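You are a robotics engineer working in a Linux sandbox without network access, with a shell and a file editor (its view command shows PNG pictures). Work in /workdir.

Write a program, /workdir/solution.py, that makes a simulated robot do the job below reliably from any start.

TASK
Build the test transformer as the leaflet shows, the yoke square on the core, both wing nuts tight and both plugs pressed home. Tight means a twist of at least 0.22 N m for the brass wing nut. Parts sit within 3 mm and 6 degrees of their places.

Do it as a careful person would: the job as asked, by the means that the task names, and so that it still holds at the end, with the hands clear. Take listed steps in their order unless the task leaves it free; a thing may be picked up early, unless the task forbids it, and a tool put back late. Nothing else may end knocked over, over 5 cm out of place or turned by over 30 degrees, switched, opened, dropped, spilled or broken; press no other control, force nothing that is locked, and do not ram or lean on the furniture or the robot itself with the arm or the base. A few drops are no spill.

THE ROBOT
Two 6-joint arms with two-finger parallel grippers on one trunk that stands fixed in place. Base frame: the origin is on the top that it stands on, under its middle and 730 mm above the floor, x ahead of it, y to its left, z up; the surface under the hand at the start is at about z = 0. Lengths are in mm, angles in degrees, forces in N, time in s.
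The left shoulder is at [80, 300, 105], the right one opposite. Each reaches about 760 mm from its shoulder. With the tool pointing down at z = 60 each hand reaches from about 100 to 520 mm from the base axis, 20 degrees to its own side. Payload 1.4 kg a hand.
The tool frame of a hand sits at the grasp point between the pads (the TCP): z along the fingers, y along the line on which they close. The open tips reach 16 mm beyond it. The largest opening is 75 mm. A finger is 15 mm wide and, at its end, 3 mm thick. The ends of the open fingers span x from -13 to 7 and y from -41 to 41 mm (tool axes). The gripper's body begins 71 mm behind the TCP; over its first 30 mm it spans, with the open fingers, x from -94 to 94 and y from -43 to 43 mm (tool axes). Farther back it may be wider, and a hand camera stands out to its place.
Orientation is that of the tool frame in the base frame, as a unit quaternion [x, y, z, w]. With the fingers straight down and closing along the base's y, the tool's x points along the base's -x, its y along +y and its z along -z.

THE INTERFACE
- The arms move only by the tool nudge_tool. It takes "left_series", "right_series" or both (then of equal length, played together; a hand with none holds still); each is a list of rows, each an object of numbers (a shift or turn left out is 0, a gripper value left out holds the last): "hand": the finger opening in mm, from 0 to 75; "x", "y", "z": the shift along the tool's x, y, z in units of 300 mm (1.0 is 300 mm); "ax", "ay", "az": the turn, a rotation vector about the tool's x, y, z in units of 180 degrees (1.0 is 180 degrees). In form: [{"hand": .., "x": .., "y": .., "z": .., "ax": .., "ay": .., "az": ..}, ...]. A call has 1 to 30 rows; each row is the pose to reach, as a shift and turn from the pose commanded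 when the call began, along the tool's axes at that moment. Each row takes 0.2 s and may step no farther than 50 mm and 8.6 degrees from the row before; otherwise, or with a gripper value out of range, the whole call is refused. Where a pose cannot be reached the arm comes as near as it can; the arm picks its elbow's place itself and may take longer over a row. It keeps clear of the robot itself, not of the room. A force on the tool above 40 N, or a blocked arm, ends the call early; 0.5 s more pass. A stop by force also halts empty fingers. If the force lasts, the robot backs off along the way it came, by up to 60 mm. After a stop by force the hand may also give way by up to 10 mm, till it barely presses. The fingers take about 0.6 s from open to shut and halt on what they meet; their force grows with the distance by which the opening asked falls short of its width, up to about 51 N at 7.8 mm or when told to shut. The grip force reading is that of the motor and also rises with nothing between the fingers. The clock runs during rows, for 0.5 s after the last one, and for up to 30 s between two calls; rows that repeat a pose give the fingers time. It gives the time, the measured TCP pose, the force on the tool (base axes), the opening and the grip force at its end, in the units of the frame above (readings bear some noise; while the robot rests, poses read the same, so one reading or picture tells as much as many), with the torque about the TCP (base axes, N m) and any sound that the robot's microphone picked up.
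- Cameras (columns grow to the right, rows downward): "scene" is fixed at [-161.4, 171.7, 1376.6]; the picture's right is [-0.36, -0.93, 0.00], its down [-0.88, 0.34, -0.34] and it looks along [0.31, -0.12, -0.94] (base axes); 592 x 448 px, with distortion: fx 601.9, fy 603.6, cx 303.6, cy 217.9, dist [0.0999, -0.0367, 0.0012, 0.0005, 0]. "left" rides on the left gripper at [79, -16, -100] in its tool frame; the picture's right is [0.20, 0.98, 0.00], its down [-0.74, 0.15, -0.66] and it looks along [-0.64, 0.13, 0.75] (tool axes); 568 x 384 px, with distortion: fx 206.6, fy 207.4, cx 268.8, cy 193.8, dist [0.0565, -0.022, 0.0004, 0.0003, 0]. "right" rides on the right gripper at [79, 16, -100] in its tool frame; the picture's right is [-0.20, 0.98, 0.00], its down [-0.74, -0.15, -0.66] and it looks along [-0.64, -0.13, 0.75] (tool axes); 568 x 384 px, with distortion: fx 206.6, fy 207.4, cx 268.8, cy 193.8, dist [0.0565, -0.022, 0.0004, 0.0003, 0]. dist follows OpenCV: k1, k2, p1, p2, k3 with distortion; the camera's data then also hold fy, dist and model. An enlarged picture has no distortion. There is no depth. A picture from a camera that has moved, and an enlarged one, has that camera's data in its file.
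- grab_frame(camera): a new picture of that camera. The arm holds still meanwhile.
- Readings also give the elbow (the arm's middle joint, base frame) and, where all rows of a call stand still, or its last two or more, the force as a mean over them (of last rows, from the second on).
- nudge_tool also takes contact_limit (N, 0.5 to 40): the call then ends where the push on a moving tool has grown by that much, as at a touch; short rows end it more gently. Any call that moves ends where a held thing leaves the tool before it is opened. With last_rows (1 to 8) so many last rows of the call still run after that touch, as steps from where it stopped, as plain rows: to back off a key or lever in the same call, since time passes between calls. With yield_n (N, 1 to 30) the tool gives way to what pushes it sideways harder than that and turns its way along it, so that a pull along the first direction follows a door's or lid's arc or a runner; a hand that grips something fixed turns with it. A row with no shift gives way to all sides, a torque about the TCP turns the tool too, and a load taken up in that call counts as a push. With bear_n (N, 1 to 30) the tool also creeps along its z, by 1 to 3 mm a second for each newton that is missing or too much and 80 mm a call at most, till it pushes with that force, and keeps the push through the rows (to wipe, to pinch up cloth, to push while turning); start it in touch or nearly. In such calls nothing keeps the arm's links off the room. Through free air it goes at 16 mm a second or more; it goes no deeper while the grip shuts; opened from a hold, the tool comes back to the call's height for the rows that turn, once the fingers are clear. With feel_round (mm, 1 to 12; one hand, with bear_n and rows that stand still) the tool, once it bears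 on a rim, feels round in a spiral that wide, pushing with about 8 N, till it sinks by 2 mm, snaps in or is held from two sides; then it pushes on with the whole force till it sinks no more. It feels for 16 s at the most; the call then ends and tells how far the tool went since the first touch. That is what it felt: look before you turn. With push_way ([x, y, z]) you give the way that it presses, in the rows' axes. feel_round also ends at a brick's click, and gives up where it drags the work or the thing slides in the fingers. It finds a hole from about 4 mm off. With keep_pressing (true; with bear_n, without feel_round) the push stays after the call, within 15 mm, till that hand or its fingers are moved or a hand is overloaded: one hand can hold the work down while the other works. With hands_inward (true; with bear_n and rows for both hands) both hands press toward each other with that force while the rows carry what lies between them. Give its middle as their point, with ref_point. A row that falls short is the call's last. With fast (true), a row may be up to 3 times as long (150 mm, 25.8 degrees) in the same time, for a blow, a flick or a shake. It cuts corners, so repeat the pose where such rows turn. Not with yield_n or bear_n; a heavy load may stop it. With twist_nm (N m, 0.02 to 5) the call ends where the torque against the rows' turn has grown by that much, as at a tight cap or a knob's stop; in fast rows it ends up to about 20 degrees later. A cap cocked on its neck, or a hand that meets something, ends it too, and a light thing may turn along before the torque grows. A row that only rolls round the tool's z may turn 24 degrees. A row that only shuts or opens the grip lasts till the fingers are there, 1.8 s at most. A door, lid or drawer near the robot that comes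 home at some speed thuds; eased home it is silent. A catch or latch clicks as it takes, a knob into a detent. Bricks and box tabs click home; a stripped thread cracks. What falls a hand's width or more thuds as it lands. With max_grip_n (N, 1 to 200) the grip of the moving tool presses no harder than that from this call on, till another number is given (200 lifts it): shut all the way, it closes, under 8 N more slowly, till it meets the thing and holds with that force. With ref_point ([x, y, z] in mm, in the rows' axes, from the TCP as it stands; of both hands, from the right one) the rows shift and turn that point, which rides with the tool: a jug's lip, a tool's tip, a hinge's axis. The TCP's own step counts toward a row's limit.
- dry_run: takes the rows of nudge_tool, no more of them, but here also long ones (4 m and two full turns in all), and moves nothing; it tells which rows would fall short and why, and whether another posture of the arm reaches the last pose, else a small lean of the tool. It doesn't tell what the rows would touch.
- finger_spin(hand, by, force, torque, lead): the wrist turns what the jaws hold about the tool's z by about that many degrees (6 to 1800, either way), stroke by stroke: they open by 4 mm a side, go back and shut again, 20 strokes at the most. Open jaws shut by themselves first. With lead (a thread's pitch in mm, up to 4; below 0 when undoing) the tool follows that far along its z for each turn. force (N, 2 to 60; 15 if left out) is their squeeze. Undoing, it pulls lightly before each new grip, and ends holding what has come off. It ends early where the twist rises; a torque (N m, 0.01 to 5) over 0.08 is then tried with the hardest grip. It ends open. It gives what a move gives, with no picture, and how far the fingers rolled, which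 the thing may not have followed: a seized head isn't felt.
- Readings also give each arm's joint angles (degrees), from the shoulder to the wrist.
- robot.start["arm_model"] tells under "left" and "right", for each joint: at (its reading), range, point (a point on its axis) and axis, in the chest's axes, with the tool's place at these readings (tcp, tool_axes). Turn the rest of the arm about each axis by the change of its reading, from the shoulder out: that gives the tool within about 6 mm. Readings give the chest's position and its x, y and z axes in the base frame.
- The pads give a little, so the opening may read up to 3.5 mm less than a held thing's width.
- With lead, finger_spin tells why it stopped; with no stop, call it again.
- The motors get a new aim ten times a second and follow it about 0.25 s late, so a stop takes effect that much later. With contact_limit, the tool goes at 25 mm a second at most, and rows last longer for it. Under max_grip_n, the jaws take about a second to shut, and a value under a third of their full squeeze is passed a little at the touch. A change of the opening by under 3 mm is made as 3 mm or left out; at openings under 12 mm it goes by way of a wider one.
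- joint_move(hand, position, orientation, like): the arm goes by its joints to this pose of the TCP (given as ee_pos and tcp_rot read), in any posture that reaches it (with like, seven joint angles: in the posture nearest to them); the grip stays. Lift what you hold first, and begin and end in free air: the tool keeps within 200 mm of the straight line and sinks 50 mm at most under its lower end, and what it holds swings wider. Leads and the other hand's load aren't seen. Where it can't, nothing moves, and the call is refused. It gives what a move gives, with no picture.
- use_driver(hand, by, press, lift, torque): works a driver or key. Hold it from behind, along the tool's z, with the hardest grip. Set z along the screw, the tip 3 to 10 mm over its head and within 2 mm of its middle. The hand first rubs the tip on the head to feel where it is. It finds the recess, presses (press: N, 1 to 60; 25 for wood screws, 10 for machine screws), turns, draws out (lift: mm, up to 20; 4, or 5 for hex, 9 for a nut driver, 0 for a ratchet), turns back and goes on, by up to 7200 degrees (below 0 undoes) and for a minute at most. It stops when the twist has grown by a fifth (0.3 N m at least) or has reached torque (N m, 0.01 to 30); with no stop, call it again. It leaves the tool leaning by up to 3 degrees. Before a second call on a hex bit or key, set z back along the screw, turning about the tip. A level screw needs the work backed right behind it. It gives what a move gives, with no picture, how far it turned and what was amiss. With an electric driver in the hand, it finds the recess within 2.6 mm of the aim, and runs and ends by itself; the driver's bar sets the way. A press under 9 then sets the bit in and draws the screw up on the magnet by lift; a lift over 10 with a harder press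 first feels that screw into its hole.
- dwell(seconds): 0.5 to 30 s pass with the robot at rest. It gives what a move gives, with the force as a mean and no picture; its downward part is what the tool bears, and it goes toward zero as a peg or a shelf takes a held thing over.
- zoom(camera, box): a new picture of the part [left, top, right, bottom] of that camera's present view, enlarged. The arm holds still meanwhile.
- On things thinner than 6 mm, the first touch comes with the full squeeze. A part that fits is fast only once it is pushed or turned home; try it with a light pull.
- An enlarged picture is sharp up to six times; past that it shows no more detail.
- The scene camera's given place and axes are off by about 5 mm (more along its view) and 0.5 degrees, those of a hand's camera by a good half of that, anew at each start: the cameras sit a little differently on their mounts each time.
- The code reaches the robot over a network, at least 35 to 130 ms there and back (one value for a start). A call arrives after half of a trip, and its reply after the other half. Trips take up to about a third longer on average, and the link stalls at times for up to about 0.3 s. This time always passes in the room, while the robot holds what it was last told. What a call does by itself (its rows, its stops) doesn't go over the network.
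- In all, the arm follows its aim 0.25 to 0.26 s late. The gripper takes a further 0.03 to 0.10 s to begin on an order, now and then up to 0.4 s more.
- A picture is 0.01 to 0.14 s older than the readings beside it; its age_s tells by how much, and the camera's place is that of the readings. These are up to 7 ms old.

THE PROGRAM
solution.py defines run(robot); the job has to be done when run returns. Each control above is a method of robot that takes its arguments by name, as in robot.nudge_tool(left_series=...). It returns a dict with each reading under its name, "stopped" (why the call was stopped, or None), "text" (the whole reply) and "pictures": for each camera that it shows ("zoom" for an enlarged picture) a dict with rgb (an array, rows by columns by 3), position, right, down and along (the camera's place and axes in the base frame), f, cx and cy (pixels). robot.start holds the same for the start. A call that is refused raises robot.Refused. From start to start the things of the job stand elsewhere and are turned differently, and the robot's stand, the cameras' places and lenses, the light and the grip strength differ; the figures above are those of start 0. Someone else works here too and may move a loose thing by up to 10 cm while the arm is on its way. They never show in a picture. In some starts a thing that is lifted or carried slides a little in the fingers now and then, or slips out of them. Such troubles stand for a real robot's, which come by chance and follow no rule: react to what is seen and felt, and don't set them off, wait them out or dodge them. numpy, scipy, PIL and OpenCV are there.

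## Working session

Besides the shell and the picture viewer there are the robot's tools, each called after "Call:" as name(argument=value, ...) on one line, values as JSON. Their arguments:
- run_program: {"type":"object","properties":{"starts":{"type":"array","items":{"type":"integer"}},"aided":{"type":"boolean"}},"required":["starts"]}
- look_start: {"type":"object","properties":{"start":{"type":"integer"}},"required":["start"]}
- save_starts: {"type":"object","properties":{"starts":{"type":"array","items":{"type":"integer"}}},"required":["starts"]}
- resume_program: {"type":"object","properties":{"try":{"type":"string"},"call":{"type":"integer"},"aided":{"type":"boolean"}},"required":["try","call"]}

Start 0 reads:
time: 0.0
left_ee_pos: [397.6, 296.3, 105.4]
left_tcp_rot: [0.0, 1.0, -0.002, -0.005]
left_ft_force: [0.2, 0.0, 0.4]
left_moment: [0.02, -0.01, -0.03]
left_grip_width: 75.0
left_finger_force: 0.1
left_joint angles: [0.4, 25.1, 0.0, 78.3, 77.2, 89.8, 0.4]
left_elbow: [192.0, 299.0, 344.1]
right_ee_pos: [397.6, -298.3, 121.7]
right_tcp_rot: [-0.003, 1.0, -0.004, -0.012]
right_ft_force: [0.0, 0.0, 0.0]
right_moment: [0.0, 0.03, -0.02]
right_grip_width: 75.0
right_finger_force: 0.1
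right_joint angles: [0.5, 26.0, 0.0, 73.5, 81.8, 90.5, 0.3]
right_elbow: [196.0, -299.2, 342.0]
chest position: [-0.0, 0.1, 105.1]
chest axes: [[1.0, 0.0, 0.0], [0.0, 1.0, 0.0], [0.0, 0.0, 1.0]]
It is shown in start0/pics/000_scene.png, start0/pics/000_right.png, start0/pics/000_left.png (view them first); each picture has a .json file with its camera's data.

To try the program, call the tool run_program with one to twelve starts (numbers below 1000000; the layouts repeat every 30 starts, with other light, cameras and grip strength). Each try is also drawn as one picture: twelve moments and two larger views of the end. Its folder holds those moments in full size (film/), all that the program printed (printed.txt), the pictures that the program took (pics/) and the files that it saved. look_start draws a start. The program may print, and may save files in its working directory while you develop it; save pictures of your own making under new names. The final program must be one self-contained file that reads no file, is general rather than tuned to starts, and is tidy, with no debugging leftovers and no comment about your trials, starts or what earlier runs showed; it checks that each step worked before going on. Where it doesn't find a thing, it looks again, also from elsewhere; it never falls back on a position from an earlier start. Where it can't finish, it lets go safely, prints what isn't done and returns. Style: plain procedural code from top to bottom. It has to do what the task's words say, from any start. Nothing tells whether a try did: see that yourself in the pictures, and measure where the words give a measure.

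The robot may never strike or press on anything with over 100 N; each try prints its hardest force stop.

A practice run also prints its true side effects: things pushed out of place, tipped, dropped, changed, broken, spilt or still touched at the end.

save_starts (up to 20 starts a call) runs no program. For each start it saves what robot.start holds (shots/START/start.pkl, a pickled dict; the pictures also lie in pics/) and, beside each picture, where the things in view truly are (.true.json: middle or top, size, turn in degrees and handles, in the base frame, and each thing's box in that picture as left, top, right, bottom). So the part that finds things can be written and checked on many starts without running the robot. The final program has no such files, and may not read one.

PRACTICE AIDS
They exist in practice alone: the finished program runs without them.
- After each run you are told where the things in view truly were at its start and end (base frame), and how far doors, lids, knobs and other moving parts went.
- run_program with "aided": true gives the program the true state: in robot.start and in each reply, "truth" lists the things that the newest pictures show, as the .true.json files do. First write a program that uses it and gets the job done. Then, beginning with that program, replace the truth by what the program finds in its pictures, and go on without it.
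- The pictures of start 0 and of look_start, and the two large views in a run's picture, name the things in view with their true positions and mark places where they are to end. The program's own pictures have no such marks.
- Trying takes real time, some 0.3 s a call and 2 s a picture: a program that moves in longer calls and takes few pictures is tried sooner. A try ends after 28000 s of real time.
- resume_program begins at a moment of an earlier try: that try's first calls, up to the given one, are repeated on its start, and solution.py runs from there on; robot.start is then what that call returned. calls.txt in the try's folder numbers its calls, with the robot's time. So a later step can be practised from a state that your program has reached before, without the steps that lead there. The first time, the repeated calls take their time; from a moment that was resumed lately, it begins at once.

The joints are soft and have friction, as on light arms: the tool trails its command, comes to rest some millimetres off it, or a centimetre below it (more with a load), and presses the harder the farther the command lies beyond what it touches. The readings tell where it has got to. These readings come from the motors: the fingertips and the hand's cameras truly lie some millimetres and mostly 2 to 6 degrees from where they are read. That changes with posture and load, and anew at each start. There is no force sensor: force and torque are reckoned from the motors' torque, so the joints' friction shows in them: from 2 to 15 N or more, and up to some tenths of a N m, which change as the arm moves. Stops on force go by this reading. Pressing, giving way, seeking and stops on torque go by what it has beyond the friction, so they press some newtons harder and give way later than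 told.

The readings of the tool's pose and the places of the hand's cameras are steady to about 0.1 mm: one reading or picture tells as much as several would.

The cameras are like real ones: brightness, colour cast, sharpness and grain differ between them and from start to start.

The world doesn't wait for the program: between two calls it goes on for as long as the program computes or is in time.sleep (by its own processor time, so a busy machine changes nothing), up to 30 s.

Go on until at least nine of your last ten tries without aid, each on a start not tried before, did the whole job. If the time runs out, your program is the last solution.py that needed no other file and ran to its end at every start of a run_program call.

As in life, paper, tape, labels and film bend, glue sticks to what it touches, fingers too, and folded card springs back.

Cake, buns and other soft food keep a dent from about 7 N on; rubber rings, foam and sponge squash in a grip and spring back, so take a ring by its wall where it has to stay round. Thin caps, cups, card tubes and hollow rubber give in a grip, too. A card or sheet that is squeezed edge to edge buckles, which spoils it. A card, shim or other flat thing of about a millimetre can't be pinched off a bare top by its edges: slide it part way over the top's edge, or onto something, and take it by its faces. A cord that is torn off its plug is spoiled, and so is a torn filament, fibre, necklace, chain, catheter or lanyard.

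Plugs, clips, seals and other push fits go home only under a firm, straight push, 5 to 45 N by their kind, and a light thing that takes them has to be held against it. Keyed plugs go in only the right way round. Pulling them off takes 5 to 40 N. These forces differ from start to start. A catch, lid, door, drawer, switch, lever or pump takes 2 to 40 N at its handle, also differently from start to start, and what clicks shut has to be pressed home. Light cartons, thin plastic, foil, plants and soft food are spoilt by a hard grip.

```bash
cd /workdir; ls -laR . | head -50; cat start0/pics/*.json; nproc; free -g; python3 -V
```

```text
.:
total 16
drwxr-xr-x  4 agent agent 4096 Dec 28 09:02 .
drwxr-xr-x 22 root  root  4096 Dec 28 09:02 ..
drwxr-xr-x  2 agent agent 4096 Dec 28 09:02 pics
drwxr-xr-x  3 agent agent 4096 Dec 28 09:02 start0

./pics:
total 8
drwxr-xr-x 2 agent agent 4096 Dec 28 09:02 .
drwxr-xr-x 4 agent agent 4096 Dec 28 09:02 ..

./start0:
total 12
drwxr-xr-x 3 agent agent 4096 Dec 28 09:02 .
drwxr-xr-x 4 agent agent 4096 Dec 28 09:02 ..
drwxr-xr-x 2 agent agent 4096 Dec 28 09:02 pics

./start0/pics:
total 952
drwxr-xr-x 2 agent agent   4096 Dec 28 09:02 .
drwxr-xr-x 3 agent agent   4096 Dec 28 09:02 ..
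-rw-r--r-- 1 agent agent    272 Jan  1  1970 000_left.json
-rw-r--r-- 1 agent agent 288883 Jan  1  1970 000_left.png
-rw-r--r-- 1 agent agent    275 Jan  1  1970 000_right.json
-rw-r--r-- 1 agent agent 281456 Jan  1  1970 000_right.png
-rw-r--r-- 1 agent agent    276 Jan  1  1970 000_scene.json
-rw-r--r-- 1 agent agent 377165 Jan  1  1970 000_scene.png
{"position": [320.1, 280.8, 206.6], "right": [-0.2032, 0.9791, -0.0015], "down": [0.7466, 0.156, 0.6467], "along": [0.6334, 0.1303, -0.7627], "f": 206.6, "cx": 268.8, "cy": 193.8, "fy": 207.4, "dist": [0.0565, -0.022, 0.0004, 0.0003, 0], "model": "radial", "age_s": 0.041}{"position": [322.0, -281.2, 224.1], "right": [0.1973, 0.9803, -0.0141], "down": [0.7554, -0.1428, 0.6396], "along": [0.6249, -0.1369, -0.7686], "f": 206.6, "cx": 268.8, "cy": 193.8, "fy": 207.4, "dist": [0.0565, -0.022, 0.0004, 0.0003, 0], "model": "radial", "age_s": 0.029}{"position": [-161.4, 171.7, 1376.6], "right": [-0.3637, -0.9315, 0.0], "down": [-0.8768, 0.3424, -0.3378], "along": [0.3146, -0.1229, -0.9412], "f": 601.9, "cx": 303.6, "cy": 217.9, "fy": 603.6, "dist": [0.0999, -0.0367, 0.0012, 0.0005, 0], "model": "radial", "age_s": 0.055}2
               total        used        free      shared  buff/cache   available
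Mem:               3           0           3           0           0           3
Swap:              0           0           0
Python 3.13.15
```

View /workdir/start0/pics/000_scene.png

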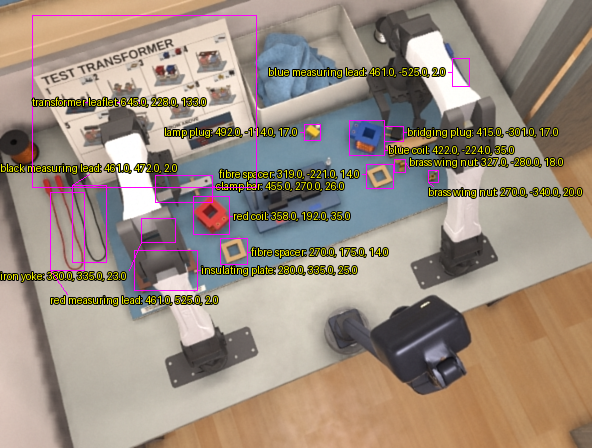

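View /workdir/start0/pics/000_left.png

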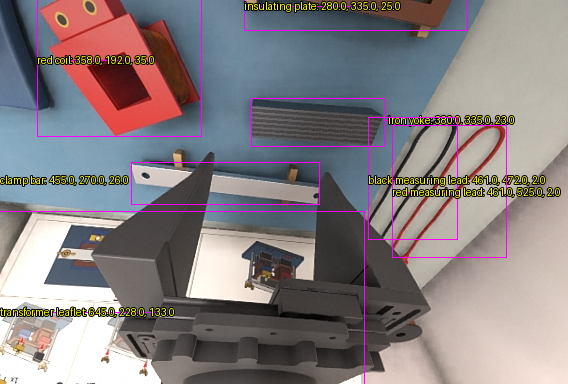

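View /workdir/start0/pics/000_right.png

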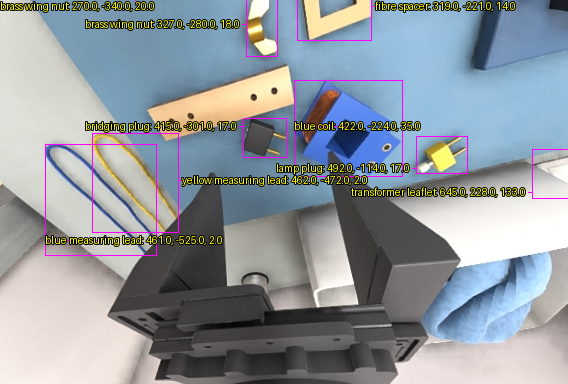

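Call:
save_starts(starts=[0,1,2,3,4,5,6,7,8,9,10,11,12,13,14,15,16,17,18,19])

```text
shots/0: start.pkl, pics/000_scene.true.json, pics/000_right.true.json, pics/000_left.true.json
shots/1: start.pkl, pics/000_scene.true.json, pics/000_right.true.json, pics/000_left.true.json
shots/2: start.pkl, pics/000_scene.true.json, pics/000_right.true.json, pics/000_left.true.json
shots/3: start.pkl, pics/000_scene.true.json, pics/000_right.true.json, pics/000_left.true.json
shots/4: start.pkl, pics/000_scene.true.json, pics/000_right.true.json, pics/000_left.true.json
shots/5: start.pkl, pics/000_scene.true.json, pics/000_right.true.json, pics/000_left.true.json
shots/6: start.pkl, pics/000_scene.true.json, pics/000_right.true.json, pics/000_left.true.json
shots/7: start.pkl, pics/000_scene.true.json, pics/000_right.true.json, pics/000_left.true.json
shots/8: start.pkl, pics/000_scene.true.json, pics/000_right.true.json, pics/000_left.true.json
shots/9: start.pkl, pics/000_scene.true.json, pics/000_right.true.json, pics/000_left.true.json
shots/10: start.pkl, pics/000_scene.true.json, pics/000_right.true.json, pics/000_left.true.json
shots/11: start.pkl, pics/000_scene.true.json, pics/000_right.true.json, pics/000_left.true.json
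shots/12: start.pkl, pics/000_scene.true.json, pics/000_right.true.json, pics/000_left.true.json
shots/13: start.pkl, pics/000_scene.true.json, pics/000_right.true.json, pics/000_left.true.json
shots/14: start.pkl, pics/000_scene.true.json, pics/000_right.true.json, pics/000_left.true.json
shots/15: start.pkl, pics/000_scene.true.json, pics/000_right.true.json, pics/000_left.true.json
shots/16: start.pkl, pics/000_scene.true.json, pics/000_right.true.json, pics/000_left.true.json
shots/17: start.pkl, pics/000_scene.true.json, pics/000_right.true.json, pics/000_left.true.json
shots/18: start.pkl, pics/000_scene.true.json, pics/000_right.true.json, pics/000_left.true.json
shots/19: start.pkl, pics/000_scene.true.json, pics/000_right.true.json, pics/000_left.true.json
```

Call:
look_start(start=1)

```text
time: 0.0
left_ee_pos: [393.1, 296.4, 117.3]
left_tcp_rot: [0.0, 1.0, -0.002, -0.015]
left_ft_force: [0.1, -0.1, 0.4]
left_moment: [-0.01, -0.04, -0.02]
left_grip_width: 75.0
left_finger_force: 0.1
left_joint angles: [0.5, 25.2, 0.0, 75.8, 80.7, 89.8, 0.4]
left_elbow: [191.9, 299.0, 344.0]
right_ee_pos: [396.9, -296.8, 121.6]
right_tcp_rot: [0.001, 1.0, 0.002, -0.012]
right_ft_force: [0.6, 0.9, -0.3]
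right_moment: [0.01, 0.01, 0.0]
right_grip_width: 75.0
right_finger_force: 0.0
right_joint angles: [0.4, 25.9, 0.0, 73.7, 81.8, 89.7, 0.5]
right_elbow: [195.0, -299.1, 342.8]
chest position: [0.1, -0.1, 105.0]
chest axes: [[1.0, 0.0, 0.0], [0.0, 1.0, 0.0], [0.0, 0.0, 1.0]]
pictures: runs/002_start1/pics/000_scene.png, runs/002_start1/pics/000_right.png, runs/002_start1/pics/000_left.png
```

```bash
cd /workdir; ls -R shots/0; cat shots/0/pics/000_scene.true.json; echo; python3 -c "
import pickle
d=pickle.load(open('shots/0/start.pkl','rb'))
for k,v in d.items():
    if k=='pictures':
        for c,p in v.items(): print(c,{a:(b if a!='rgb' else b.shape) for a,b in p.items()})
    else: print(k,repr(v))
"; pip list 2>/dev/null
```

```text
shots/0:
pics
start.pkl

shots/0/pics:
000_left.json
000_left.png
000_left.true.json
000_right.json
000_right.png
000_right.true.json
000_scene.json
000_scene.png
000_scene.true.json
{"time_s": 0.0, "things": [{"name": "fibre spacer", "centre": [270.0, 175.0, 14.0], "size": [48.0, 48.0, 8.0], "yaw": -90.0, "tilt": 0, "foot_top_z": [10.0, 18.0], "box": [220, 238, 247, 264]}, {"name": "red coil", "centre": [358.0, 192.0, 35.0], "size": [56.0, 72.0, 50.0], "yaw": -65.0, "tilt": 0, "foot_top_z": [10.0, 60.0], "box": [193, 196, 229, 234]}, {"name": "fibre spacer", "centre": [319.0, -221.0, 14.0], "size": [48.0, 48.0, 8.0], "yaw": 92.0, "tilt": 0, "foot_top_z": [10.0, 18.0], "box": [366, 164, 393, 188]}, {"name": "blue coil", "centre": [422.0, -224.0, 35.0], "size": [56.0, 72.0, 50.0], "yaw": 139.0, "tilt": 0, "foot_top_z": [10.0, 60.0], "box": [349, 120, 384, 155]}, {"name": "insulating plate", "centre": [280.0, 335.0, 25.0], "size": [136.0, 48.0, 6.0], "yaw": -90.0, "tilt": 0, "foot_top_z": [22.0, 28.0], "box": [134, 250, 197, 290]}, {"name":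 "iron yoke", "centre": [380.0, 335.0, 23.0], "size": [110.0, 26.0, 26.0], "yaw": -86.0, "tilt": 0, "foot_top_z": [10.0, 36.0], "box": [141, 218, 175, 242]}, {"name": "clamp bar", "centre": [455.0, 270.0, 26.0], "size": [204.0, 22.0, 8.0], "yaw": -90.0, "tilt": 0, "foot_top_z": [22.0, 30.0], "box": [155, 175, 212, 202]}, {"name": "brass wing nut", "centre": [327.0, -280.0, 18.0], "size": [34.0, 15.0, 20.0], "yaw": 179.0, "tilt": 90, "foot_top_z": [10.0, 25.0], "box": [394, 159, 405, 172]}, {"name": "brass wing nut", "centre": [270.0, -340.0, 20.0], "size": [34.0, 15.0, 20.0], "yaw": -60.0, "tilt": 0, "foot_top_z": [10.0, 30.0], "box": [428, 170, 438, 182]}, {"name": "bridging plug", "centre": [415.0, -301.0, 17.0], "size": [32.0, 13.0, 41.0], "yaw": -35.0, "tilt": 90, "foot_top_z": [10.0, 23.0], "box": [384, 126, 403, 141]}, {"name": "lamp plug", "centre": [492.0, -114.0, 17.0], "size": [32.0, 13.0, 49.0], "yaw": 30.0, "tilt": 90, "foot_top_z": [10.0, 23.0], "box": [304, 124, 320, 140]}, {"name": "black measuring lead", "centre": [461.0, 472.0, 2.0], "corners": [[563.0, 458.0, 7.0], [563.0, 486.0, 7.0], [369.0, 483.0, 2.0], [369.0, 462.0, 2.0]], "top_z": 7.0, "box": [72, 185, 106, 262]}, {"name": "yellow measuring lead", "centre": [462.0, -472.0, 2.0], "corners": [[563.0, -486.0, 7.0], [563.0, -458.0, 7.0], [374.0, -460.0, 2.0], [374.0, -482.0, 2.0]], "top_z": 7.0}, {"name": "transformer leaflet", "centre": [645.0, 228.0, 133.0], "size": [420.0, 193.0, 265.0], "yaw": -90.0, "tilt": 0, "foot_top_z": [0.0, 265.0], "box": [32, 15, 256, 187]}, {"name": "red measuring lead", "centre": [461.0, 525.0, 2.0], "corners": [[563.0, 511.0, 7.0], [563.0, 539.0, 7.0], [368.0, 536.0, 2.0], [369.0, 514.0, 2.0]], "top_z": 7.0, "box": [50, 192, 84, 270]}, {"name": "blue measuring lead", "centre":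 [461.0, -525.0, 2.0], "corners": [[563.0, -539.0, 7.0], [563.0, -511.0, 7.0], [370.0, -515.0, 2.0], [369.0, -536.0, 2.0]], "top_z": 7.0, "box": [452, 58, 469, 86]}]}
stopped None
text 'time: 0.0\nleft_ee_pos: [397.6, 296.3, 105.4]\nleft_tcp_rot: [0.0, 1.0, -0.002, -0.005]\nleft_ft_force: [0.2, 0.0, 0.4]\nleft_moment: [0.02, -0.01, -0.03]\nleft_grip_width: 75.0\nleft_finger_force: 0.1\nleft_joint angles: [0.4, 25.1, 0.0, 78.3, 77.2, 89.8, 0.4]\nleft_elbow: [192.0, 299.0, 344.1]\nright_ee_pos: [397.6, -298.3, 121.7]\nright_tcp_rot: [-0.003, 1.0, -0.004, -0.012]\nright_ft_force: [0.0, 0.0, 0.0]\nright_moment: [0.0, 0.03, -0.02]\nright_grip_width: 75.0\nright_finger_force: 0.1\nright_joint angles: [0.5, 26.0, 0.0, 73.5, 81.8, 90.5, 0.3]\nright_elbow: [196.0, -299.2, 342.0]\nchest position: [-0.0, 0.1, 105.1]\nchest axes: [[1.0, 0.0, 0.0], [0.0, 1.0, 0.0], [0.0, 0.0, 1.0]]'
time 0.0
left_ee_pos [397.6, 296.3, 105.4]
left_tcp_rot [0.0, 1.0, -0.002, -0.005]
left_ft_force [0.2, 0.0, 0.4]
left_moment [0.02, -0.01, -0.03]
left_grip_width 75.0
left_finger_force 0.1
left_joint angles [0.4, 25.1, 0.0, 78.3, 77.2, 89.8, 0.4]
left_elbow [192.0, 299.0, 344.1]
right_ee_pos [397.6, -298.3, 121.7]
right_tcp_rot [-0.003, 1.0, -0.004, -0.012]
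right_ft_force [0.0, 0.0, 0.0]
right_moment [0.0, 0.03, -0.02]
right_grip_width 75.0
right_finger_force 0.1
right_joint angles [0.5, 26.0, 0.0, 73.5, 81.8, 90.5, 0.3]
right_elbow [196.0, -299.2, 342.0]
chest position [-0.0, 0.1, 105.1]
chest axes [[1.0, 0.0, 0.0], [0.0, 1.0, 0.0], [0.0, 0.0, 1.0]]
scene {'position': array([-161.4,  171.7, 1376.6]), 'right': array([-0.3637, -0.9315,  0.    ]), 'down': array([-0.8768,  0.3424, -0.3378]), 'along': array([ 0.3146, -0.1229, -0.9412]), 'f': 601.9, 'cx': 303.6, 'cy': 217.9, 'fy': 603.6, 'dist': array([ 0.0999, -0.0367,  0.0012,  0.0005,  0.    ]), 'model': 'radial', 'age_s': 0.055, 'rgb': (448, 592, 3)}
right {'position': array([ 322. , -281.2,  224.1]), 'right': array([ 0.1973,  0.9803, -0.0141]), 'down': array([ 0.7554, -0.1428,  0.6396]), 'along': array([ 0.6249, -0.1369, -0.7686]), 'f': 206.6, 'cx': 268.8, 'cy': 193.8, 'fy': 207.4, 'dist': array([ 0.0565, -0.022 ,  0.0004,  0.0003,  0.    ]), 'model': 'radial', 'age_s': 0.029, 'rgb': (384, 568, 3)}
left {'position': array([320.1, 280.8, 206.6]), 'right': array([-0.2032,  0.9791, -0.0015]), 'down': array([0.7466, 0.156 , 0.6467]), 'along': array([ 0.6334,  0.1303, -0.7627]), 'f': 206.6, 'cx': 268.8, 'cy': 193.8, 'fy': 207.4, 'dist': array([ 0.0565, -0.022 ,  0.0004,  0.0003,  0.    ]), 'model': 'radial', 'age_s': 0.041, 'rgb': (384, 568, 3)}
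arm_model {'left': {'at': [0.44, 25.14, 0.01, 78.34, 77.16, 89.75, 0.4], 'range': [[-148.0, 173.0], [-88.0, 118.0], [0.0, 0.0], [2.0, 175.0], [-88.0, 88.0], [2.0, 178.0], [-118.0, 118.0]], 'point': [[60.0, 300.0, -40.9], [80.0, 299.8, 0.0], [80.0, 299.8, 0.0], [192.2, 299.0, 239.0], [444.4, 297.0, 240.2], [483.1, 296.8, 165.8], [443.2, 296.9, 130.9]], 'axis': [[0.0, 0.0, -1.0], [0.0076, 1.0, 0.0], [0.0, 0.0, 0.0], [0.0076, 1.0, 0.0], [0.0076, 1.0, 0.0], [0.9999, -0.0076, -0.0112], [0.0112, 0.0042, 0.9999]], 'slides': [False, False, False, False, False, False, False], 'tcp': [397.7, 296.4, 0.4], 'tool_axes': [[-0.9999, 0.0006, 0.0112], [0.0005, 1.0, -0.0042], [-0.0112, -0.0042, -0.9999]]}, 'right': {'at': [0.53, 25.98, 0.0, 73.52, 81.83, 90.54, 0.27], 'range': [[-148.0, 173.0], [-88.0, 118.0], [0.0, 0.0], [2.0, 175.0], [-88.0, 88.0], [2.0, 178.0], [-118.0, 118.0]], 'point': [[60.0, -300.0, -40.9], [80.0, -299.8, 0.0], [80.0, -299.8, 0.0], [195.6, -298.7, 237.4], [447.2, -296.4, 256.1], [484.9, -296.1, 181.2], [444.6, -296.8, 146.8]], 'axis': [[0.0, 0.0, 1.0], [-0.0092, 1.0, 0.0], [0.0, 0.0, 0.0], [-0.0092, 1.0, 0.0], [-0.0092, 1.0, 0.0], [-0.9997, -0.0092, 0.0233], [-0.0232, -0.0096, -0.9997]], 'slides': [False, False, False, False, False, False, False], 'tcp': [397.6, -298.2, 16.9], 'tool_axes': [[-0.9997, -0.0046, 0.0233], [-0.0048, 0.9999, -0.0095], [-0.0232, -0.0096, -0.9997]]}}
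```

View /workdir/runs/002_start1/pics/000_scene.png

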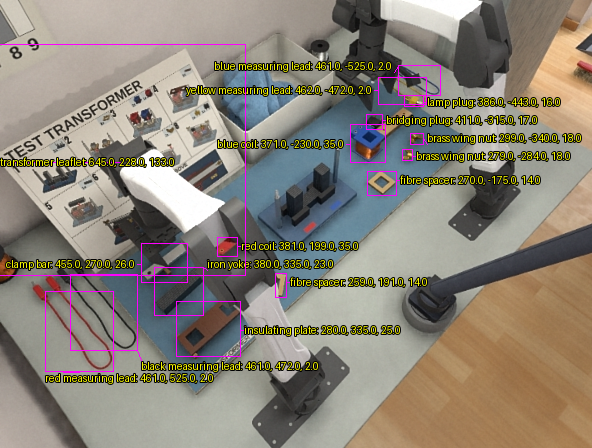

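Call:
save_starts(starts=[20,21,22,23,24,25,26,27,28,29])

```text
shots/20: start.pkl, pics/000_scene.true.json, pics/000_right.true.json, pics/000_left.true.json
shots/21: start.pkl, pics/000_scene.true.json, pics/000_right.true.json, pics/000_left.true.json
shots/22: start.pkl, pics/000_scene.true.json, pics/000_right.true.json, pics/000_left.true.json
shots/23: start.pkl, pics/000_scene.true.json, pics/000_right.true.json, pics/000_left.true.json
shots/24: start.pkl, pics/000_scene.true.json, pics/000_right.true.json, pics/000_left.true.json
shots/25: start.pkl, pics/000_scene.true.json, pics/000_right.true.json, pics/000_left.true.json
shots/26: start.pkl, pics/000_scene.true.json, pics/000_right.true.json, pics/000_left.true.json
shots/27: start.pkl, pics/000_scene.true.json, pics/000_right.true.json, pics/000_left.true.json
shots/28: start.pkl, pics/000_scene.true.json, pics/000_right.true.json, pics/000_left.true.json
shots/29: start.pkl, pics/000_scene.true.json, pics/000_right.true.json, pics/000_left.true.json
```

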